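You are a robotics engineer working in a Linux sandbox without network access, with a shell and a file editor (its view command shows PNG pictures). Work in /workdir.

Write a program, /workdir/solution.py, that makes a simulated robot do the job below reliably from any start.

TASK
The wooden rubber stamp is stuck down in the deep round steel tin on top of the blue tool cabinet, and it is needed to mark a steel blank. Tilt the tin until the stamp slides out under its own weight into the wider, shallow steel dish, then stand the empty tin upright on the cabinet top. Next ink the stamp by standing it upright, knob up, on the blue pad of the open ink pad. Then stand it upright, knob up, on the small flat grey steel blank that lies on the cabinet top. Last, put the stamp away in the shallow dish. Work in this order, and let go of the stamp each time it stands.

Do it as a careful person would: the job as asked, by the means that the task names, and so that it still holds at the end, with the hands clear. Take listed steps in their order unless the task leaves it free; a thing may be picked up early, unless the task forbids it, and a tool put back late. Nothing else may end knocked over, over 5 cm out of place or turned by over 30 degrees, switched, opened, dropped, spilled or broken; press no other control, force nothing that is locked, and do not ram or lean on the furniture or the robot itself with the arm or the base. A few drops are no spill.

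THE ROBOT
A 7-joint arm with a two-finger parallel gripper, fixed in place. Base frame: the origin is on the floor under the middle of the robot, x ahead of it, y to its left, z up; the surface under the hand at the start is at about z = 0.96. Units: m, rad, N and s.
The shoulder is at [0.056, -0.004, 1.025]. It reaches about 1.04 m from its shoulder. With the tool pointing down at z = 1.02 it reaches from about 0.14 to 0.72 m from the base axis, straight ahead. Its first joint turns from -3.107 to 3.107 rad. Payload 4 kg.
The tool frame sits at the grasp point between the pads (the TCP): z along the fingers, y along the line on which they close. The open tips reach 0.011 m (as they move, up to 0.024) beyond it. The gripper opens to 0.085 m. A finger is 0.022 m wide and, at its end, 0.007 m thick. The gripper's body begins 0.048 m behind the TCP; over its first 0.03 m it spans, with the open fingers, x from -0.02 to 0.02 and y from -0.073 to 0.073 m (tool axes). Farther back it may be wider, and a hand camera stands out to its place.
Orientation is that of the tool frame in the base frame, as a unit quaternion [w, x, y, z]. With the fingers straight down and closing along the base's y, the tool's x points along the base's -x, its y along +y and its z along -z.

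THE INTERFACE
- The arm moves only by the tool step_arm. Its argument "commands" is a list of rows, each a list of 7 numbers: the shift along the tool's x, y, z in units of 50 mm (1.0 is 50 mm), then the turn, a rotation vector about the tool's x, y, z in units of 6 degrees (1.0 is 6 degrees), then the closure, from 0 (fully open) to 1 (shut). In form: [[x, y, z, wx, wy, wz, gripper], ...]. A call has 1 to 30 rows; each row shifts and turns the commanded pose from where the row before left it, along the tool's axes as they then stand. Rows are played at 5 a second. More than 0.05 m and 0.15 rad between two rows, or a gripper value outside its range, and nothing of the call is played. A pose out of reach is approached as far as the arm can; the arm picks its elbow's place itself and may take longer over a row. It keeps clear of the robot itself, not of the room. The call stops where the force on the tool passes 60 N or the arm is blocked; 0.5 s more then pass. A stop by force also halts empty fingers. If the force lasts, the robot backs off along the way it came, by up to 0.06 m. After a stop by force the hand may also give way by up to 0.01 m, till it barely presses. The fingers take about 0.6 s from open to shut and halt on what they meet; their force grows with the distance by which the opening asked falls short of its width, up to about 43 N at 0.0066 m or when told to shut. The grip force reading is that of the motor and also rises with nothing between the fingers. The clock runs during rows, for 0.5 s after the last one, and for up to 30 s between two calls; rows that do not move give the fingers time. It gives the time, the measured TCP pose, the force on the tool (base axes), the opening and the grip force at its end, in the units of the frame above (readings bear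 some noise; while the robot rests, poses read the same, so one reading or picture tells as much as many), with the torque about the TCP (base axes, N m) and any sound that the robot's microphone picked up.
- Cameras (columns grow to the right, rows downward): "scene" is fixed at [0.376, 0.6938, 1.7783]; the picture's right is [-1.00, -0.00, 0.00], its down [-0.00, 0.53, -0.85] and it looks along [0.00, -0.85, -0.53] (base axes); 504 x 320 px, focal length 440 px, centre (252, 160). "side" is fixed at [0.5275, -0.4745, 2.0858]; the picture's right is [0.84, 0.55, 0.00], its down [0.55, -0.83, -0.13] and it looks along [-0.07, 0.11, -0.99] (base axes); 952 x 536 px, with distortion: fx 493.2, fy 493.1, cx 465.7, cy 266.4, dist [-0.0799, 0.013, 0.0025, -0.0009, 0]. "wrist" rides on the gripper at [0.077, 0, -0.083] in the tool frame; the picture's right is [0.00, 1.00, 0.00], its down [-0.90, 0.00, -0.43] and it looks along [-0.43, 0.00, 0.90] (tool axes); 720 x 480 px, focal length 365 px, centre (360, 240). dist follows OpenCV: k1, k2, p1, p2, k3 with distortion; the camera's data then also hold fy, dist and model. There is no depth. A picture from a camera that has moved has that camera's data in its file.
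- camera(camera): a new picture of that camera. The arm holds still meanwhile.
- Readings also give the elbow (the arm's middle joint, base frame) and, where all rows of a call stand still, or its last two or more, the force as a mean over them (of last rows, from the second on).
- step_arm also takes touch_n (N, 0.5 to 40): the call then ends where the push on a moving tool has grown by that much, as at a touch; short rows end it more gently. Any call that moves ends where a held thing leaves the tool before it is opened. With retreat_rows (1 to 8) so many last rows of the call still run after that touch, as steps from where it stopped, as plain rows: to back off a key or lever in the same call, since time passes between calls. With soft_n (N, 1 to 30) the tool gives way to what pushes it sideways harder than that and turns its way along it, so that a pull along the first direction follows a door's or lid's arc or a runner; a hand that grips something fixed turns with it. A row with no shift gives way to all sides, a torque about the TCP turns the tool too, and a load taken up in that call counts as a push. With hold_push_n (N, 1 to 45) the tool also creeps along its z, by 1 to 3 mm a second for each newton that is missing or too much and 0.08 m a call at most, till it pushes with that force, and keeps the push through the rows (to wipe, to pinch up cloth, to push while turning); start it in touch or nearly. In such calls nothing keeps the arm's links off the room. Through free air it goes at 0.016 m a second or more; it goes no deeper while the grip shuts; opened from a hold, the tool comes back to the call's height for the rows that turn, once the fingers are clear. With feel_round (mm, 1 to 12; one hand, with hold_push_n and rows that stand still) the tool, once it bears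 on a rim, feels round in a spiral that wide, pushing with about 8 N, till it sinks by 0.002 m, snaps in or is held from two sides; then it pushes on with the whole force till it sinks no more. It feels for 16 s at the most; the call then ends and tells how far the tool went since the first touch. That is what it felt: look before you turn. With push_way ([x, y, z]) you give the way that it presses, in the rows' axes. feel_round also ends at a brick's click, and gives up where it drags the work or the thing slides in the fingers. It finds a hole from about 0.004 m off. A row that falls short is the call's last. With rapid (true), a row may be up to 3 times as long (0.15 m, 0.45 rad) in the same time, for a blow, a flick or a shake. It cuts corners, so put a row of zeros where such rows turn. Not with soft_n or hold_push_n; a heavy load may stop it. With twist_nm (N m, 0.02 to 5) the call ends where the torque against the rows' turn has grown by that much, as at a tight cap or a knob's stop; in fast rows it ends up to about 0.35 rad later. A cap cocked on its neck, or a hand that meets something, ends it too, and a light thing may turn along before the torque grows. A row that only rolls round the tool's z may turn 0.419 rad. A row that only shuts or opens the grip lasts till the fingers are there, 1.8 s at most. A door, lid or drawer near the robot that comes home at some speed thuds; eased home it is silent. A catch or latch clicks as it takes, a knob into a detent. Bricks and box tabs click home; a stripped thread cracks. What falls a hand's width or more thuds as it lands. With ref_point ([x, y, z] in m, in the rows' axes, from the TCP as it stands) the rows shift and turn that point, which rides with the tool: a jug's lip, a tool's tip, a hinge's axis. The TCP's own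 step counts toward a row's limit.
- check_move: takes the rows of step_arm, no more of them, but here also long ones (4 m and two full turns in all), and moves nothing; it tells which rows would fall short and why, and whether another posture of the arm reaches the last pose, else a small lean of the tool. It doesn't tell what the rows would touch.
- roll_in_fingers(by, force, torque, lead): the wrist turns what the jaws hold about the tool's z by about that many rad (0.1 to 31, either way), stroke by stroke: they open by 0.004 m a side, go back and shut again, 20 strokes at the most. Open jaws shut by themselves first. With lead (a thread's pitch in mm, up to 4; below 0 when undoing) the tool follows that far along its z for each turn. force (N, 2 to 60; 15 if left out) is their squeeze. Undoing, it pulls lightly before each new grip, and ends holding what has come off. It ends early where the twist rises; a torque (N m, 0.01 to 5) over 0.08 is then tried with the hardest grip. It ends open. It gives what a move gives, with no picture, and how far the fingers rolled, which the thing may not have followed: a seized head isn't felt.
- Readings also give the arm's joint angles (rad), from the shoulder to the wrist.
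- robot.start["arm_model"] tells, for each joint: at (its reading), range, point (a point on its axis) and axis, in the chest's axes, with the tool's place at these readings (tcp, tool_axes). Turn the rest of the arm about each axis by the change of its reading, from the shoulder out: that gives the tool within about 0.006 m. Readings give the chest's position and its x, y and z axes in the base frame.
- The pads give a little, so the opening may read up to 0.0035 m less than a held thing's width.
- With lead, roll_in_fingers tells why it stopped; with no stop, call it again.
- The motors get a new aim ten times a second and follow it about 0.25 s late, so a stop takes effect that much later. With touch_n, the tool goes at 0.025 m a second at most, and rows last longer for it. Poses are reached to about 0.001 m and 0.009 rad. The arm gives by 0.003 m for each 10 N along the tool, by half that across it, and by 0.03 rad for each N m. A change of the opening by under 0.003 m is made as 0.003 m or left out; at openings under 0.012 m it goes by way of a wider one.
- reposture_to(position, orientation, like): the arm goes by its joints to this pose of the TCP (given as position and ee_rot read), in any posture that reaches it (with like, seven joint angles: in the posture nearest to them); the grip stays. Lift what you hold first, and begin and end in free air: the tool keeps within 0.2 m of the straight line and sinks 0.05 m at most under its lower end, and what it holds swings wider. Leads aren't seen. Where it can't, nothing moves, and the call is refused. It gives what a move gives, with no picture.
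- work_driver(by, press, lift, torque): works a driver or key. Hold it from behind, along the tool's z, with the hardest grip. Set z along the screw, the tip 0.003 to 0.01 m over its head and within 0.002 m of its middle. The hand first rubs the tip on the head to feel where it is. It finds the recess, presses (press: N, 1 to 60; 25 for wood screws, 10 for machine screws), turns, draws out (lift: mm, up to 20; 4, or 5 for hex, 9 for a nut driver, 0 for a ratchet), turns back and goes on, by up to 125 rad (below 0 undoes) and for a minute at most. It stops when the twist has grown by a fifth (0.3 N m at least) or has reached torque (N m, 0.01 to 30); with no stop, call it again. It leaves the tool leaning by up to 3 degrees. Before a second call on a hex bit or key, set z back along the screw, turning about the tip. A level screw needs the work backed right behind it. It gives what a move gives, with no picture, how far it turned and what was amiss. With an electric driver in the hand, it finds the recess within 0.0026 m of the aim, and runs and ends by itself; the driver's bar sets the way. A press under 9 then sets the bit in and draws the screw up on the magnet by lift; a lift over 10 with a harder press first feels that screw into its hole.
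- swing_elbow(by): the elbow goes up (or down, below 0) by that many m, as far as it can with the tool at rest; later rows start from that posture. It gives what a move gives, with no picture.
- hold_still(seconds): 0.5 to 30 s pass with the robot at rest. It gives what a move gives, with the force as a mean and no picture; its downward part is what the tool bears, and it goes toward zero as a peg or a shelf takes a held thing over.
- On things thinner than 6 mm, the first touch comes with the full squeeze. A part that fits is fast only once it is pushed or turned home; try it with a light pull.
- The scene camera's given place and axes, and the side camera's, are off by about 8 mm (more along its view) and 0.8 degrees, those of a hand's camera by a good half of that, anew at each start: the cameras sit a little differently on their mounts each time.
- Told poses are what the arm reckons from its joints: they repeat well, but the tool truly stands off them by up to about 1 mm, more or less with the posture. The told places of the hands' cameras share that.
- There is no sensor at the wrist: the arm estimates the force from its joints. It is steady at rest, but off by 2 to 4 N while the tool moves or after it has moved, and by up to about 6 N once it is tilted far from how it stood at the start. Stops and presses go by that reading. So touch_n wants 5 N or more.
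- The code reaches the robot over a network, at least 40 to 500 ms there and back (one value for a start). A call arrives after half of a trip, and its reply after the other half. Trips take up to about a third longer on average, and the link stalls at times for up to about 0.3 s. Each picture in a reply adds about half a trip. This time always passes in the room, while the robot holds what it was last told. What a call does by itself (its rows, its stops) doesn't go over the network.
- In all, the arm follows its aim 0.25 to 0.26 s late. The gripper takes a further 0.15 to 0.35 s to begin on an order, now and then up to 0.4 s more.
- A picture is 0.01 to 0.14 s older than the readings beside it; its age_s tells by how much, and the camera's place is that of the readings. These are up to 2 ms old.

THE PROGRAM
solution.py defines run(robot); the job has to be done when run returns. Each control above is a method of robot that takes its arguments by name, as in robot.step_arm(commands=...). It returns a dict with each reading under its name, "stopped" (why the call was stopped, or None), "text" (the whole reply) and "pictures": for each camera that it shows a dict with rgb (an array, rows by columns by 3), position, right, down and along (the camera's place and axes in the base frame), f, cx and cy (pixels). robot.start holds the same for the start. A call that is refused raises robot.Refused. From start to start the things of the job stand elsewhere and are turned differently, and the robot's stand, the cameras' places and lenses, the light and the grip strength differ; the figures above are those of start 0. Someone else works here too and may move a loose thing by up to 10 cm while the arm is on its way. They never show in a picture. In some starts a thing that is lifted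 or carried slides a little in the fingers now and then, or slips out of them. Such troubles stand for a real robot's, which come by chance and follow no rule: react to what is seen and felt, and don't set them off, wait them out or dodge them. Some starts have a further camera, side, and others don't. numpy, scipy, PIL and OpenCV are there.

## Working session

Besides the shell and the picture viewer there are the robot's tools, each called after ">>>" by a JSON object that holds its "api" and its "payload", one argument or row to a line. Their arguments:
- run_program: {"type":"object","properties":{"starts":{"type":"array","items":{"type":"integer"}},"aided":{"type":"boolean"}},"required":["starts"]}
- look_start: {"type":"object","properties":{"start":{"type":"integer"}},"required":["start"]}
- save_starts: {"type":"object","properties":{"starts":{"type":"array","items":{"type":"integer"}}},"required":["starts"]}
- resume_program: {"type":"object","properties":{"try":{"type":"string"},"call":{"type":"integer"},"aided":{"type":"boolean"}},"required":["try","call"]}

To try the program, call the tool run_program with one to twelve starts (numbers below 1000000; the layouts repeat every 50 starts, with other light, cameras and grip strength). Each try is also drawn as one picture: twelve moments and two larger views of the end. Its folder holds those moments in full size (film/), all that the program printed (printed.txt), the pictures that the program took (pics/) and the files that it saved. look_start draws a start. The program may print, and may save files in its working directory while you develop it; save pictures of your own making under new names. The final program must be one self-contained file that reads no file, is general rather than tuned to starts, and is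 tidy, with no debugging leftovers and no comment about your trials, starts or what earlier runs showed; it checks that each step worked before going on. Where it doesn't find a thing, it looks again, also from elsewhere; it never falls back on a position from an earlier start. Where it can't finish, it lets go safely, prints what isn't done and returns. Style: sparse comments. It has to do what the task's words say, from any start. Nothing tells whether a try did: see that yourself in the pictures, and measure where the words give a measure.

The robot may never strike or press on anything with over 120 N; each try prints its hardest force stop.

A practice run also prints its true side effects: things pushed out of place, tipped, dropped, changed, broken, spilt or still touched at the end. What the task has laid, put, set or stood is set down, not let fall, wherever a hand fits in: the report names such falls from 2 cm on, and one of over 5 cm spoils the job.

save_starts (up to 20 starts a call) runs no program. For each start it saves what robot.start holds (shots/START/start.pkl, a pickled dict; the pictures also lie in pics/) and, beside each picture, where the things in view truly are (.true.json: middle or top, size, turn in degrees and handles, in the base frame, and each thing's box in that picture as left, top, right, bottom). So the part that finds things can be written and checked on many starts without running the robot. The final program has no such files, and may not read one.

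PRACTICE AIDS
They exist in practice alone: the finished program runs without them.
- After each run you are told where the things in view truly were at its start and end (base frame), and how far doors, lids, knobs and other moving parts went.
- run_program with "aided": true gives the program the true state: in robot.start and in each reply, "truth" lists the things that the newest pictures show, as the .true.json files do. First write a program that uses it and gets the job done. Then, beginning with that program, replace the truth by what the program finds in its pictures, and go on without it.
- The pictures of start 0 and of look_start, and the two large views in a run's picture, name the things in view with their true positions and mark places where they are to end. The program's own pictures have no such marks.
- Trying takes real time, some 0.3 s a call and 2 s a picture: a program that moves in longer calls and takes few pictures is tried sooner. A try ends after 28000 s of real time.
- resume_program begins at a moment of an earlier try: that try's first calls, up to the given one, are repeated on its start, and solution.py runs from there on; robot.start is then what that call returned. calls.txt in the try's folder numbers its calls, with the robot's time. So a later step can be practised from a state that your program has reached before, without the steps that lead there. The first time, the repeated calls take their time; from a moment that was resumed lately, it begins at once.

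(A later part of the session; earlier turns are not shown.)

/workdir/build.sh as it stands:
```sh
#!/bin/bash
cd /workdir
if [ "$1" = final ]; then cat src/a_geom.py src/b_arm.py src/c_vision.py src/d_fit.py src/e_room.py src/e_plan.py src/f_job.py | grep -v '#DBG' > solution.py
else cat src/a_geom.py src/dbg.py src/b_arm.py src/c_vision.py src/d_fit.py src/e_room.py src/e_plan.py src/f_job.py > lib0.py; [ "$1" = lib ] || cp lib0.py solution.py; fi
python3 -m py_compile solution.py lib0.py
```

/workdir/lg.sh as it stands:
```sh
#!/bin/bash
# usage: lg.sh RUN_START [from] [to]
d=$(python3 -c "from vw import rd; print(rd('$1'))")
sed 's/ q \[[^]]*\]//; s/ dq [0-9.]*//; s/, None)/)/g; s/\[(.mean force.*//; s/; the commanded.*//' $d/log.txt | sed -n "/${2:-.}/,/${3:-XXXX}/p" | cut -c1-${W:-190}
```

View /workdir/v/m1.png

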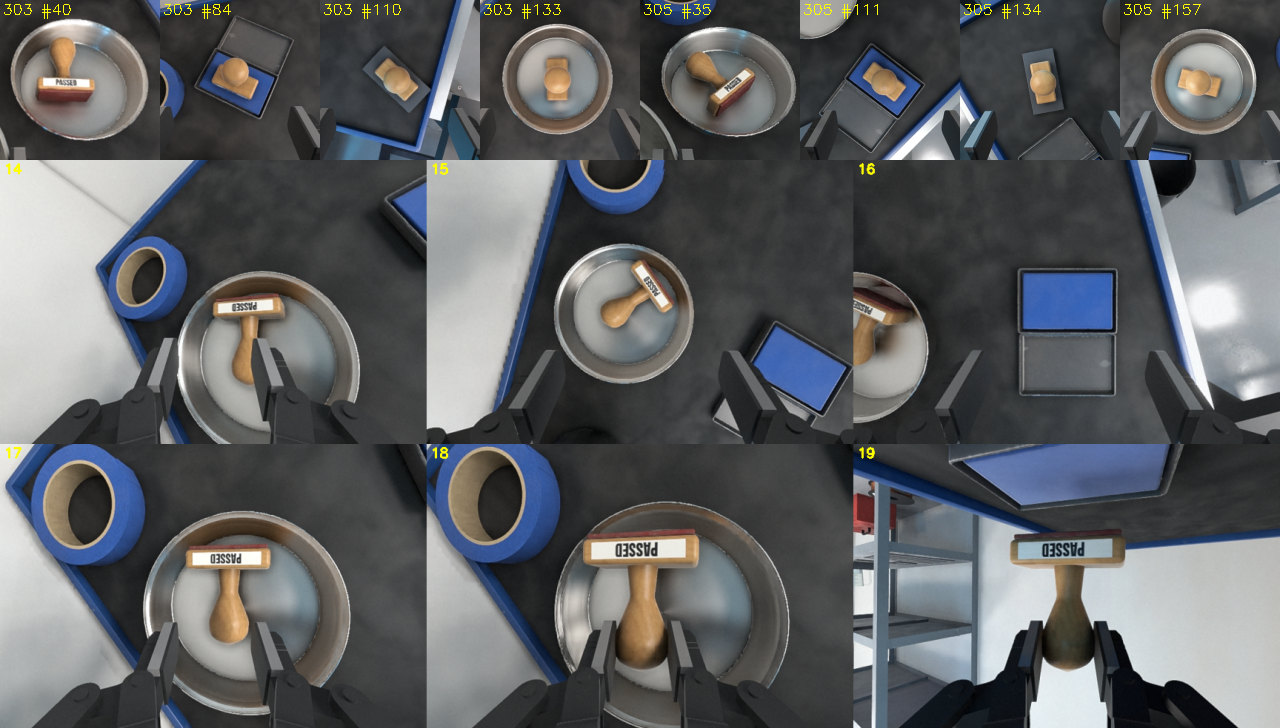

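```bash
cd /workdir && ./build.sh
```

```text
(no output)
```

>>> {"api": "run_program", "payload": {
  "starts": [439,440,441,442,443,444,445,446,447,448,449,414],
  "aided": true
}}

```text
start 439: the program ran to its end; ended at 287 s after 109 calls; force stops 0; side effects: none; picture: runs/026_start439/film.png
truly, at the start (base frame, m): scrap tin middle [0.55, -0.155, 0.997], turned -90.0 degrees; steel parts dish middle [0.552, -0.341, 0.981], turned -89.0 degrees; tool cabinet top top [0.476, -0.42, 0.96], turned -90.0 degrees; rubber stamp middle [0.55, -0.155, 1.003], turned -90.0 degrees; ink pad middle [0.457, -0.618, 0.968], turned -173.0 degrees; short steel blank middle [0.415, -0.253, 0.964], turned 75.0 degrees
truly, at the end (base frame, m): scrap tin middle [0.536, -0.182, 0.997], turned -65.0 degrees; steel parts dish middle [0.552, -0.341, 0.981], turned -88.0 degrees; tool cabinet top top [0.476, -0.42, 0.96], turned -90.0 degrees; rubber stamp middle [0.553, -0.342, 1.013], turned -90.0 degrees; ink pad middle [0.457, -0.618, 0.968], turned -173.0 degrees; short steel blank middle [0.415, -0.253, 0.964], turned 75.0 degrees; masking tape middle [0.61, -0.505, 0.972], turned -90.0 degrees; top tool cabinet drawer middle [0.377, -0.42, 0.872], slid to 0.0 (shut 0.0, open 0.375); second tool cabinet drawer middle [0.377, -0.42, 0.779], slid to 0.0 (shut 0.0, open 0.375)
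truly, parts that move: top tool cabinet drawer slides from 0 (shut) to 375 (open) mm: 0 at the start, 0 to 0 on the way, 0 at the end; second tool cabinet drawer slides from 0 (shut) to 375 (open) mm: 0 at the start, 0 to 0 on the way, 0 at the end; third tool cabinet drawer slides from 0 (shut) to 375 (open) mm: 0 at the start, 0 to 0 on the way, 0 at the end; fourth tool cabinet drawer slides from 0 (shut) to 375 (open) mm: 0 at the start, 0 to 0 on the way, 0 at the end
Done.

start 440: the program ran to its end; ended at 271 s after 109 calls; force stops 0; side effects: none; picture: runs/026_start440/film.png
truly, at the start (base frame, m): scrap tin middle [0.55, -0.275, 0.997], turned -90.0 degrees; steel parts dish middle [0.567, -0.446, 0.981], turned 20.0 degrees; tool cabinet top top [0.476, -0.42, 0.96], turned -90.0 degrees; rubber stamp middle [0.55, -0.275, 1.003], turned -90.0 degrees; ink pad middle [0.354, -0.551, 0.968], turned 57.0 degrees; short steel blank middle [0.371, -0.171, 0.964], turned 104.0 degrees
truly, at the end (base frame, m): scrap tin middle [0.552, -0.24, 0.997], turned -80.0 degrees; steel parts dish middle [0.567, -0.446, 0.981], turned 21.0 degrees; tool cabinet top top [0.476, -0.42, 0.96], turned -90.0 degrees; rubber stamp middle [0.566, -0.443, 1.013], turned 105.0 degrees; ink pad middle [0.354, -0.551, 0.968], turned 57.0 degrees; short steel blank middle [0.371, -0.171, 0.964], turned 105.0 degrees; masking tape middle [0.61, -0.625, 0.972], turned -90.0 degrees; top tool cabinet drawer middle [0.377, -0.42, 0.872], slid to 0.0 (shut 0.0, open 0.375); second tool cabinet drawer middle [0.377, -0.42, 0.779], slid to 0.0 (shut 0.0, open 0.375)
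truly, parts that move: top tool cabinet drawer slides from 0 (shut) to 375 (open) mm: 0 at the start, 0 to 0 on the way, 0 at the end; second tool cabinet drawer slides from 0 (shut) to 375 (open) mm: 0 at the start, 0 to 0 on the way, 0 at the end; third tool cabinet drawer slides from 0 (shut) to 375 (open) mm: 0 at the start, 0 to 0 on the way, 0 at the end
Done.

start 441: the program ran to its end; ended at 317 s after 137 calls; force stops 0; side effects: none; picture: runs/026_start441/film.png
truly, at the start (base frame, m): scrap tin middle [0.6, 0.228, 0.997], turned -90.0 degrees; steel parts dish middle [0.477, 0.065, 0.981], turned 1.0 degrees; tool cabinet top top [0.526, 0.08, 0.96], turned -90.0 degrees; rubber stamp middle [0.6, 0.228, 1.003], turned -90.0 degrees; ink pad middle [0.47, -0.145, 0.968], turned -131.0 degrees; short steel blank middle [0.356, 0.197, 0.964], turned -176.0 degrees
truly, at the end (base frame, m): scrap tin middle [0.602, 0.234, 0.997], turned -49.0 degrees; steel parts dish middle [0.477, 0.065, 0.981], turned 1.0 degrees; tool cabinet top top [0.526, 0.08, 0.96], turned -90.0 degrees; rubber stamp middle [0.475, 0.065, 1.013], turned 120.0 degrees; ink pad middle [0.47, -0.145, 0.968], turned -131.0 degrees; short steel blank middle [0.356, 0.197, 0.964], turned -176.0 degrees; top tool cabinet drawer middle [0.427, 0.08, 0.872], slid to 0.0 (shut 0.0, open 0.375); masking tape middle [0.66, -0.122, 0.972], turned -90.0 degrees
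truly, parts that move: top tool cabinet drawer slides from 0 (shut) to 375 (open) mm: 0 at the start, 0 to 0 on the way, 0 at the end; second tool cabinet drawer slides from 0 (shut) to 375 (open) mm: 0 at the start, 0 to 0 on the way, 0 at the end
the stamp has slipped out of the fingers
the fingers missed the stamp
Done.

start 442: the program ran to its end; ended at 290 s after 105 calls; force stops 0; side effects: none; picture: runs/026_start442/film.png
truly, at the start (base frame, m): scrap tin middle [0.6, -0.143, 0.997], turned -90.0 degrees; steel parts dish middle [0.655, -0.303, 0.981], turned -90.0 degrees; tool cabinet top top [0.526, -0.37, 0.96], turned -90.0 degrees; rubber stamp middle [0.6, -0.143, 1.003], turned -90.0 degrees; ink pad middle [0.438, -0.478, 0.968], turned 21.0 degrees; short steel blank middle [0.391, -0.191, 0.964], turned 106.0 degrees; top tool cabinet drawer middle [0.427, -0.37, 0.872], slid to 0.0 (shut 0.0, open 0.375)
truly, at the end (base frame, m): scrap tin middle [0.592, -0.13, 0.997], turned -80.0 degrees; steel parts dish middle [0.655, -0.303, 0.981], turned -90.0 degrees; tool cabinet top top [0.526, -0.37, 0.96], turned -90.0 degrees; rubber stamp middle [0.656, -0.301, 1.013], turned -74.0 degrees; ink pad middle [0.438, -0.478, 0.968], turned 21.0 degrees; short steel blank middle [0.391, -0.191, 0.964], turned 106.0 degrees; masking tape middle [0.66, -0.493, 0.972], turned -90.0 degrees; top tool cabinet drawer middle [0.427, -0.37, 0.872], slid to 0.0 (shut 0.0, open 0.375)
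truly, parts that move: top tool cabinet drawer slides from 0 (shut) to 375 (open) mm: 0 at the start, 0 to 0 on the way, 0 at the end
Done.

start 443: the program ran to its end; ended at 373 s after 147 calls; force stops 0; side effects: none; picture: runs/026_start443/film.png
truly, at the start (base frame, m): scrap tin middle [0.55, -0.14, 0.997], turned -90.0 degrees; steel parts dish middle [0.514, -0.312, 0.981], turned 1.0 degrees; tool cabinet top top [0.476, -0.37, 0.96], turned -90.0 degrees; rubber stamp middle [0.55, -0.14, 1.003], turned -90.0 degrees; ink pad middle [0.433, -0.522, 0.968], turned 53.0 degrees; short steel blank middle [0.339, -0.13, 0.964], turned -140.0 degrees; top tool cabinet drawer middle [0.377, -0.37, 0.872], slid to 0.0 (shut 0.0, open 0.375)
truly, at the end (base frame, m): scrap tin middle [0.547, -0.131, 0.997], turned -98.0 degrees; steel parts dish middle [0.514, -0.312, 0.981], turned 1.0 degrees; tool cabinet top top [0.476, -0.37, 0.96], turned -90.0 degrees; rubber stamp middle [0.513, -0.313, 1.013], turned 29.0 degrees; ink pad middle [0.433, -0.522, 0.968], turned 53.0 degrees; short steel blank middle [0.339, -0.13, 0.964], turned -140.0 degrees; masking tape middle [0.61, -0.49, 0.972], turned -90.0 degrees; top tool cabinet drawer middle [0.377, -0.37, 0.872], slid to 0.0 (shut 0.0, open 0.375); second tool cabinet drawer middle [0.377, -0.37, 0.779], slid to 0.0 (shut 0.0, open 0.375)
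truly, parts that move: top tool cabinet drawer slides from 0 (shut) to 375 (open) mm: 0 at the start, 0 to 0 on the way, 0 at the end; second tool cabinet drawer slides from 0 (shut) to 375 (open) mm: 0 at the start, 0 to 0 on the way, 0 at the end; third tool cabinet drawer slides from 0 (shut) to 375 (open) mm: 0 at the start, 0 to 0 on the way, 0 at the end; fourth tool cabinet drawer slides from 0 (shut) to 375 (open) mm: 0 at the start, 0 to 0 on the way, 0 at the end
the stamp has slipped out of the fingers
Done.

start 444: the program ran to its end; ended at 328 s after 142 calls; force stops 0; side effects: none; picture: runs/026_start444/film.png
truly, at the start (base frame, m): scrap tin middle [0.6, -0.211, 0.997], turned -90.0 degrees; steel parts dish middle [0.606, -0.374, 0.981], turned -91.0 degrees; tool cabinet top top [0.526, -0.42, 0.96], turned -90.0 degrees; rubber stamp middle [0.6, -0.211, 1.003], turned -90.0 degrees; ink pad middle [0.421, -0.547, 0.968], turned 142.0 degrees; short steel blank middle [0.344, -0.326, 0.964], turned -72.0 degrees; top tool cabinet drawer middle [0.427, -0.42, 0.872], slid to 0.0 (shut 0.0, open 0.375)
truly, at the end (base frame, m): scrap tin middle [0.603, -0.177, 0.997], turned -95.0 degrees; steel parts dish middle [0.606, -0.374, 0.981], turned -91.0 degrees; tool cabinet top top [0.526, -0.42, 0.96], turned -90.0 degrees; rubber stamp middle [0.605, -0.372, 1.013], turned -75.0 degrees; ink pad middle [0.421, -0.547, 0.968], turned 142.0 degrees; short steel blank middle [0.344, -0.326, 0.964], turned -72.0 degrees; masking tape middle [0.66, -0.561, 0.972], turned -90.0 degrees; top tool cabinet drawer middle [0.427, -0.42, 0.872], slid to 0.0 (shut 0.0, open 0.375); second tool cabinet drawer middle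 [0.427, -0.42, 0.779], slid to 0.0 (shut 0.0, open 0.375)
truly, parts that move: top tool cabinet drawer slides from 0 (shut) to 375 (open) mm: 0 at the start, 0 to 0 on the way, 0 at the end; second tool cabinet drawer slides from 0 (shut) to 375 (open) mm: 0 at the start, 0 to 0 on the way, 0 at the end; third tool cabinet drawer slides from 0 (shut) to 375 (open) mm: 0 at the start, 0 to 0 on the way, 0 at the end; fourth tool cabinet drawer slides from 0 (shut) to 375 (open) mm: 0 at the start, 0 to 0 on the way, 0 at the end
the stamp has slipped out of the fingers
Done.

start 445: the program ran to its end; ended at 247 s after 108 calls; force stops 0; side effects: none; picture: runs/026_start445/film.png
truly, at the start (base frame, m): scrap tin middle [0.6, -0.28, 0.997], turned -90.0 degrees; steel parts dish middle [0.547, -0.464, 0.981], turned 83.0 degrees; tool cabinet top top [0.526, -0.42, 0.96], turned -90.0 degrees; rubber stamp middle [0.6, -0.28, 1.003], turned -90.0 degrees; ink pad middle [0.503, -0.665, 0.968], turned 111.0 degrees; short steel blank middle [0.359, -0.337, 0.964], turned -58.0 degrees
truly, at the end (base frame, m): scrap tin middle [0.612, -0.269, 0.997], turned -111.0 degrees; steel parts dish middle [0.547, -0.464, 0.981], turned 83.0 degrees; tool cabinet top top [0.526, -0.42, 0.96], turned -90.0 degrees; rubber stamp middle [0.548, -0.464, 1.013], turned -43.0 degrees; ink pad middle [0.503, -0.665, 0.968], turned 111.0 degrees; short steel blank middle [0.359, -0.337, 0.964], turned -58.0 degrees; masking tape middle [0.66, -0.63, 0.972], turned -90.0 degrees; top tool cabinet drawer middle [0.427, -0.42, 0.872], slid to 0.0 (shut 0.0, open 0.375); second tool cabinet drawer middle [0.427, -0.42, 0.779], slid to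 0.0 (shut 0.0, open 0.375)
truly, parts that move: top tool cabinet drawer slides from 0 (shut) to 375 (open) mm: 0 at the start, 0 to 0 on the way, 0 at the end; second tool cabinet drawer slides from 0 (shut) to 375 (open) mm: 0 at the start, 0 to 0 on the way, 0 at the end; third tool cabinet drawer slides from 0 (shut) to 375 (open) mm: 0 at the start, 0 to 0 on the way, 0 at the end; fourth tool cabinet drawer slides from 0 (shut) to 375 (open) mm: 0 at the start, 0 to 0 on the way, 0 at the end
Done.

start 446: the program ran to its end; ended at 236 s after 107 calls; force stops 0; side effects: none; picture: runs/026_start446/film.png
truly, at the start (base frame, m): scrap tin middle [0.55, -0.09, 0.997], turned -90.0 degrees; steel parts dish middle [0.54, -0.24, 0.981], turned -90.0 degrees; tool cabinet top top [0.476, -0.32, 0.96], turned -90.0 degrees; rubber stamp middle [0.55, -0.09, 1.003], turned -90.0 degrees; ink pad middle [0.398, -0.517, 0.968], turned -35.0 degrees; short steel blank middle [0.35, -0.302, 0.964], turned -152.0 degrees; top tool cabinet drawer middle [0.377, -0.32, 0.872], slid to 0.0 (shut 0.0, open 0.375)
truly, at the end (base frame, m): scrap tin middle [0.559, -0.078, 0.997], turned -83.0 degrees; steel parts dish middle [0.54, -0.24, 0.981], turned -90.0 degrees; tool cabinet top top [0.476, -0.32, 0.96], turned -90.0 degrees; rubber stamp middle [0.54, -0.241, 1.013], turned -135.0 degrees; ink pad middle [0.398, -0.518, 0.968], turned -35.0 degrees; short steel blank middle [0.35, -0.302, 0.964], turned -152.0 degrees; masking tape middle [0.61, -0.44, 0.972], turned -90.0 degrees; top tool cabinet drawer middle [0.377, -0.32, 0.872], slid to 0.0 (shut 0.0, open 0.375); second tool cabinet drawer middle [0.377, -0.32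, 0.779], slid to 0.0 (shut 0.0, open 0.375)
truly, parts that move: top tool cabinet drawer slides from 0 (shut) to 375 (open) mm: 0 at the start, 0 to 0 on the way, 0 at the end; second tool cabinet drawer slides from 0 (shut) to 375 (open) mm: 0 at the start, 0 to 0 on the way, 0 at the end; third tool cabinet drawer slides from 0 (shut) to 375 (open) mm: 0 at the start, 0 to 0 on the way, 0 at the end
Done.

start 447: the program ran to its end; ended at 404 s after 143 calls; force stops 0; side effects: none; picture: runs/026_start447/film.png
truly, at the start (base frame, m): scrap tin middle [0.6, -0.184, 0.997], turned -90.0 degrees; steel parts dish middle [0.569, -0.365, 0.981], turned -110.0 degrees; tool cabinet top top [0.526, -0.42, 0.96], turned -90.0 degrees; rubber stamp middle [0.6, -0.184, 1.003], turned -90.0 degrees; ink pad middle [0.427, -0.57, 0.968], turned -134.0 degrees; short steel blank middle [0.386, -0.297, 0.964], turned 109.0 degrees
truly, at the end (base frame, m): scrap tin middle [0.602, -0.18, 0.997], turned -99.0 degrees; steel parts dish middle [0.569, -0.365, 0.981], turned -110.0 degrees; tool cabinet top top [0.526, -0.42, 0.96], turned -90.0 degrees; rubber stamp middle [0.571, -0.364, 1.013], turned -60.0 degrees; ink pad middle [0.427, -0.57, 0.968], turned -134.0 degrees; short steel blank middle [0.386, -0.297, 0.964], turned 109.0 degrees; masking tape middle [0.66, -0.534, 0.972], turned -90.0 degrees; top tool cabinet drawer middle [0.427, -0.42, 0.872], slid to 0.0 (shut 0.0, open 0.375); second tool cabinet drawer middle [0.427, -0.42, 0.779], slid to 0.0 (shut 0.0, open 0.375)
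truly, parts that move: top tool cabinet drawer slides from 0 (shut) to 375 (open) mm: 0 at the start, 0 to 0 on the way, 0 at the end; second tool cabinet drawer slides from 0 (shut) to 375 (open) mm: 0 at the start, 0 to 0 on the way, 0 at the end
the stamp has slipped out of the fingers
Done.

start 448: the program ran to its end; ended at 279 s after 107 calls; force stops 0; side effects: none; picture: runs/026_start448/film.png
truly, at the start (base frame, m): scrap tin middle [0.463, -0.457, 0.997], turned -135.0 degrees; steel parts dish middle [0.299, -0.504, 0.981], turned 133.0 degrees; tool cabinet top top [0.216, -0.598, 0.96], turned -135.0 degrees; rubber stamp middle [0.463, -0.457, 1.003], turned -135.0 degrees; ink pad middle [0.129, -0.586, 0.968], turned 76.0 degrees; short steel blank middle [0.33, -0.283, 0.964], turned -41.0 degrees; top tool cabinet drawer middle [0.147, -0.528, 0.872], slid to 0.0 (shut 0.0, open 0.375)
truly, at the end (base frame, m): scrap tin middle [0.472, -0.528, 0.997], turned -124.0 degrees; steel parts dish middle [0.299, -0.504, 0.981], turned 133.0 degrees; tool cabinet top top [0.216, -0.598, 0.96], turned -135.0 degrees; rubber stamp middle [0.3, -0.503, 1.013], turned -62.0 degrees; ink pad middle [0.129, -0.585, 0.968], turned 76.0 degrees; short steel blank middle [0.33, -0.283, 0.964], turned -41.0 degrees; top tool cabinet drawer middle [0.147, -0.528, 0.872], slid to 0.0 (shut 0.0, open 0.375); masking tape middle [0.258, -0.747, 0.972], turned -135.0 degrees; second tool cabinet drawer middle [0.147, -0.528, 0.779], slid to 0.0 (shut 0.0, open 0.375)
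truly, parts that move: top tool cabinet drawer slides from 0 (shut) to 375 (open) mm: 0 at the start, 0 to 0 on the way, 0 at the end; second tool cabinet drawer slides from 0 (shut) to 375 (open) mm: 0 at the start, 0 to 0 on the way, 0 at the end; third tool cabinet drawer slides from 0 (shut) to 375 (open) mm: 0 at the start, 0 to 0 on the way, 0 at the end; fourth tool cabinet drawer slides from 0 (shut) to 375 (open) mm: 0 at the start, 0 to 0 on the way, 0 at the end
Done.

start 449: the program ran to its end; ended at 298 s after 123 calls; force stops 0; side effects: none; picture: runs/026_start449/film.png
truly, at the start (base frame, m): scrap tin middle [0.55, -0.205, 0.997], turned -90.0 degrees; steel parts dish middle [0.63, -0.363, 0.981], turned 168.0 degrees; tool cabinet top top [0.476, -0.37, 0.96], turned -90.0 degrees; rubber stamp middle [0.55, -0.205, 1.003], turned -90.0 degrees; ink pad middle [0.4, -0.492, 0.968], turned 174.0 degrees; short steel blank middle [0.367, -0.245, 0.964], turned -163.0 degrees; top tool cabinet drawer middle [0.377, -0.37, 0.872], slid to 0.0 (shut 0.0, open 0.375)
truly, at the end (base frame, m): scrap tin middle [0.548, -0.171, 0.997], turned -27.0 degrees; steel parts dish middle [0.63, -0.363, 0.981], turned 168.0 degrees; tool cabinet top top [0.476, -0.37, 0.96], turned -90.0 degrees; rubber stamp middle [0.63, -0.363, 1.013], turned -164.0 degrees; ink pad middle [0.4, -0.492, 0.968], turned 174.0 degrees; short steel blank middle [0.367, -0.245, 0.964], turned -163.0 degrees; masking tape middle [0.61, -0.555, 0.972], turned -90.0 degrees; top tool cabinet drawer middle [0.377, -0.37, 0.872], slid to 0.0 (shut 0.0, open 0.375); second tool cabinet drawer middle [0.377, -0.37, 0.779], slid to 0.0 (shut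 0.0, open 0.375)
truly, parts that move: top tool cabinet drawer slides from 0 (shut) to 375 (open) mm: 0 at the start, 0 to 0 on the way, 0 at the end; second tool cabinet drawer slides from 0 (shut) to 375 (open) mm: 0 at the start, 0 to 0 on the way, 0 at the end; third tool cabinet drawer slides from 0 (shut) to 375 (open) mm: 0 at the start, 0 to 0 on the way, 0 at the end
the stamp has slipped out of the fingers
Done.

start 414: the program ran to its end; ended at 347 s after 140 calls; force stops 0; side effects: none; picture: runs/026_start414/film.png
truly, at the start (base frame, m): scrap tin middle [0.578, -0.31, 0.997], turned -90.0 degrees; steel parts dish middle [0.58, -0.49, 0.981], turned -67.0 degrees; tool cabinet top top [0.476, -0.42, 0.96], turned -90.0 degrees; rubber stamp middle [0.578, -0.31, 1.003], turned -90.0 degrees; ink pad middle [0.372, -0.445, 0.968], turned -15.0 degrees; short steel blank middle [0.32, -0.185, 0.964], turned -70.0 degrees
truly, at the end (base frame, m): scrap tin middle [0.582, -0.273, 0.997], turned -78.0 degrees; steel parts dish middle [0.58, -0.49, 0.981], turned -67.0 degrees; tool cabinet top top [0.476, -0.42, 0.96], turned -90.0 degrees; rubber stamp middle [0.581, -0.487, 1.013], turned -60.0 degrees; ink pad middle [0.372, -0.445, 0.968], turned -15.0 degrees; short steel blank middle [0.32, -0.185, 0.964], turned -70.0 degrees; masking tape middle [0.638, -0.66, 0.972], turned -90.0 degrees; top tool cabinet drawer middle [0.377, -0.42, 0.872], slid to 0.0 (shut 0.0, open 0.375); second tool cabinet drawer middle [0.377, -0.42, 0.779], slid to 0.0 (shut 0.0, open 0.375)
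truly, parts that move: top tool cabinet drawer slides from 0 (shut) to 375 (open) mm: 0 at the start, 0 to 0 on the way, 0 at the end; second tool cabinet drawer slides from 0 (shut) to 375 (open) mm: 0 at the start, 0 to 0 on the way, 0 at the end; third tool cabinet drawer slides from 0 (shut) to 375 (open) mm: 0 at the start, 0 to 0 on the way, 0 at the end
there is no way to grip the stamp
there is no way to grip the stamp
Done.
```

```bash
cd /workdir && ls && cat build.sh && wc -l src/* && ./lg.sh 26_414 'STEP ink' | head -80
```

```text
__pycache__
bdrop.sh
bmove.sh
build.sh
chk.py
e1.py
ed.py
exp2.py
exp3.py
exphead.py
explib.py
lg.sh
lib0.py
libA.py
libB.py
lib_old.py
log.txt
mont.py
mv.py
o.txt
pics
res.pkl
runs
shots
sm.sh
solution.py
solution_exp3.py
solution_final1.py
solution_v16.py
src
start0
sv.py
t1.py
t2.py
t20.py
t21.py
t22.py
t23.py
t24.py
t25.py
t3.py
t30.py
t31.py
t32.py
t33.py
t34.py
t35.py
t36.py
t37.py
t38.py
t39.py
t4.py
t40.py
t41.py
t42.py
t43.py
t44.py
t45.py
t46.py
t47.py
t5.py
t6.py
t7.py
t8.py
t9.py
tab.py
te.py
tp.py
tp0.txt
tp1.txt
tp2.txt
tp3.txt
tpA.py
tpA.txt
tpB.py
tpB.txt
tq.py
tq1.txt
tq2.txt
tqA.py
tq_dish.txt
tq_mat.txt
tv.py
v
vlib.py
vw.py
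#!/bin/bash
cd /workdir
if [ "$1" = final ]; then cat src/a_geom.py src/b_arm.py src/c_vision.py src/d_fit.py src/e_room.py src/e_plan.py src/f_job.py | grep -v '#DBG' > solution.py
else cat src/a_geom.py src/dbg.py src/b_arm.py src/c_vision.py src/d_fit.py src/e_room.py src/e_plan.py src/f_job.py > lib0.py; [ "$1" = lib ] || cp lib0.py solution.py; fi
python3 -m py_compile solution.py lib0.py
  112 src/a_geom.py
  141 src/b_arm.py
  261 src/c_vision.py
  248 src/d_fit.py
   10 src/dbg.py
  279 src/e_plan.py
  170 src/e_room.py
  473 src/f_job.py
   25 src/x_drop.py
   18 src/x_look.py
   39 src/x_move.py
 1776 total
STEP ink the stamp 96.0
  choose plan_look 358 tried 1 comfort 0.544 cost 0.121
  move 13 t 101.5 at [0.579, -0.438, 1.076] miss 2.2 0.007 F [0.0, -0.5, 1.2] w 0.085
picture 14 ('p tin', [0.582, -0.273, 0.997], -78.0, 0) ('stamp', [0.597, -0.495, 0.99], -117.0, 89, [[0.616, -0.504, 0.99]])
  find tape [0.634, -0.646] 0.0 0.779
  find dish [0.582, -0.489] 0.0 0.982
  stamp fit [0.598, -0.494, 0.99] [0.618, -0.504, 0.989] tilt 93 yaw 63 xz -0.019 q 0.917 [1251, 2893, 1213]
  stamp fit [0.598, -0.494, 0.99] [0.618, -0.504, 0.989] tilt 93 yaw 63 xz -0.019 q 0.917 [2959, 2826, 2819, 2659, 2698, 2576]
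  choose plan_look 400 tried 1 comfort 0.546 cost 0.052
  move 12 t 106.2 at [0.373, -0.45, 1.1] miss 1.2 0.003 F [-0.1, -1.4, 1.1] w 0.085
picture 15 ('p tin', [0.582, -0.273, 0.997], -78.0, 0) ('stamp', [0.597, -0.495, 0.99], -117.0, 89, [[0.616, -0.504, 0.99]])
  find pad [0.364, -0.481] 165.0 0.97
  find pad [0.364, -0.481] 165.0 0.97
  choose plan_pick 0 tried 1 comfort 0.0 cost inf
  choose plan_pick 0 tried 1 comfort 0.0 cost inf
  choose plan_pick 0 tried 1 comfort 0.0 cost inf
  choose plan_pick 0 tried 1 comfort 0.0 cost inf
  move 4 t 111.8 at [0.373, -0.449, 1.14] miss 1.2 0.003 F [-0.4, 0.0, 0.0] w 0.085
  choose plan_posture 34 tried 1 comfort 1.364 cost 0.02
  reposture [-0.745, 0.288, -0.0, 1.081, 0.313, 1.476, -0.808] [-0.733, 0.29, 0.028, 1.079, 0.298, 1.477, -0.799] 113.5
  choose plan_pick 0 tried 1 comfort 0.0 cost inf
  choose plan_pick 0 tried 1 comfort 0.0 cost inf
  choose plan_pick 0 tried 1 comfort 0.0 cost inf
  choose plan_pick 0 tried 1 comfort 0.0 cost inf
!! there is no way to grip the stamp
  choose plan_look 359 tried 1 comfort 0.477 cost 0.064
  move 13 t 116.7 at [0.588, -0.462, 1.088] miss 1.0 0.008 F [-2.4, -0.8, 0.4] w 0.085
picture 16 ('p tin', [0.582, -0.273, 0.997], -78.0, 0) ('stamp', [0.597, -0.495, 0.99], -117.0, 89, [[0.616, -0.504, 0.99]])
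  find dish [0.581, -0.489] 0.0 0.983
  stamp fit [0.598, -0.494, 0.99] [0.617, -0.504, 0.99] tilt 90 yaw 63 xz 0.008 q 0.94 [1369, 2952, 2033]
  stamp fit [0.598, -0.494, 0.99] [0.617, -0.504, 0.99] tilt 92 yaw 63 xz 0.025 q 0.961 [3010, 2902, 2889, 2757, 2742, 2084]
  choose plan_look 400 tried 1 comfort 0.528 cost 0.177
  move 13 t 121.6 at [0.386, -0.461, 1.102] miss 0.9 0.005 F [1.1, 0.2, 2.1] w 0.085
picture 17 ('p tin', [0.582, -0.273, 0.997], -78.0, 0) ('stamp', [0.597, -0.495, 0.99], -117.0, 89, [[0.616, -0.504, 0.99]])
  find pad [0.364, -0.48] 165.0 0.975
  find pad [0.364, -0.48] 165.0 0.975
  choose plan_pick 0 tried 1 comfort 0.0 cost inf
  choose plan_pick 0 tried 1 comfort 0.0 cost inf
  choose plan_pick 0 tried 1 comfort 0.0 cost inf
  choose plan_pick 0 tried 1 comfort 0.0 cost inf
  move 4 t 127.2 at [0.385, -0.461, 1.138] miss 1.4 0.004 F [0.1, -0.1, 0.9] w 0.085
  choose plan_posture 34 tried 1 comfort 1.359 cost 0.042
  reposture [-0.554, 0.279, -0.0, 1.235, 0.673, 1.428, -1.309] [-0.543, 0.279, 0.017, 1.234, 0.667, 1.424, -1.306] 129.1
  choose plan_pick 0 tried 1 comfort 0.0 cost inf
  choose plan_pick 0 tried 1 comfort 0.0 cost inf
  choose plan_pick 0 tried 1 comfort 0.0 cost inf
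  choose plan_pick 0 tried 1 comfort 0.0 cost inf
!! there is no way to grip the stamp
  choose plan_look 356 tried 1 comfort 0.479 cost 0.103
  move 15 t 132.8 at [0.586, -0.463, 1.087] miss 1.3 0.009 F [-1.2, -0.8, 1.9] w 0.085
picture 18 ('p tin', [0.582, -0.273, 0.997], -78.0, 0) ('stamp', [0.597, -0.495, 0.99], -117.0, 89, [[0.616, -0.504, 0.99]])
  find dish [0.581, -0.489] 0.0 0.984
  stamp fit [0.597, -0.494, 0.99] [0.617, -0.504, 0.99] tilt 91 yaw 63 xz -0.001 q 0.95 [1372, 2961, 2010]
  stamp fit [0.597, -0.494, 0.99] [0.617, -0.504, 0.99] tilt 91 yaw 63 xz -0.009 q 0.955 [3011, 2866, 2882, 2805, 2698, 2728]
  choose plan_look 400 tried 1 comfort 0.466 cost 0.235
  move 20 t 139.0 at [0.335, -0.473, 1.1] miss 1.3 0.01 F [-1.5, 0.0, 1.6] w 0.085
picture 19 ('p tin', [0.582, -0.273, 0.997], -78.0, 0) ('stamp', [0.597, -0.495, 0.99], -117.0, 89, [[0.616, -0.504, 0.99]])
  find pad [0.363, -0.48] 165.0 0.976
  find pad [0.363, -0.48] 165.0 0.976
  choose plan_pick 0 tried 1 comfort 0.0 cost inf
  choose plan_pick 0 tried 1 comfort 0.0 cost inf
  choose plan_pick 85 tried 40 comfort 0.058 cost 3.867
  move 20 t 152.1 at [0.611, -0.499, 1.056] miss 1.1 0.003 F [-1.5, -0.3, 1.2] w 0.085
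  grip 0.043 0.043 0.1 [-1.4, -0.6, -0.2] 
picture 20 ('p tin', [0.582, -0.273, 0.997], -78.0, 0) ('stamp', [0.597, -0.495, 0.99], -117.0, 89, [[0.616, -0.504, 0.99]])
  stamp fit [0.597, -0.494, 0.989] [0.617, -0.504, 0.99] tilt 89 yaw 63 xz -0.006 q 0.937 [6998, 6496, 6487, 5853, 6098, 4225]
  move 1 t 155.8 at [0.61, -0.498, 1.042] miss 0.9 0.005 F [-0.4, -0.3, 0.8] w 0.043
  move 6 t 157.7 at [0.612, -0.499, 1.007] miss 1.2 0.006 F [-1.3, -0.8, 1.1] w 0.043
  grip 0.0 0.032 43.7 [-1.2, -0.4, 2.8] 
  move 4 t 160.7 at [0.612, -0.498, 1.036] miss 1.4 0.0 F [0.2, -0.4, -1.0] w 0.032
picture 21 ('p tin', [0.582, -0.273, 0.997], -78.0, 0) ('stamp', [0.596, -0.495, 1.018], -118.0, 89, [[0.615, -0.506, 1.018]])
  stamp fit [0.597, -0.495, 1.019] [0.616, -0.505, 1.019] tilt 89 yaw 63 xz -0.015 q 0.918 [3793, 3645, 3648, 3017, 3585, 3622, 3619, 3544, 3502]
  choose plan_set_down 0 tried 1 comfort 0.0 cost inf
  choose plan_set_down 0 tried 1 comfort 0.0 cost inf
  choose plan_set_down 41 tried 1 comfort 0.299 cost 1.07
  move 20 t 166.5 at [0.592, -0.472, 1.042] miss 0.5 0.007 F [-0.4, -0.5, -0.9] w 0.032
picture 22 ('p tin', [0.582, -0.273, 0.997], -78.0, 0) ('stamp', [0.584, -0.486, 1.024], -44.0, 90, [[0.599, -0.47, 1.024]])
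  stamp fit [0.585, -0.486, 1.026] [0.6, -0.47, 1.026] tilt 90 yaw 136 xz 0.012 q 0.945 [3936, 3786, 3787, 3216, 3726, 3756, 3771, 3635, 3694]
  find dish [0.581, -0.489] 0.0 0.985
  move 3 t 169.0 at [0.591, -0.472, 1.03] miss 0.4 0.002 F [-0.5, -0.2, 0.8] w 0.032
```

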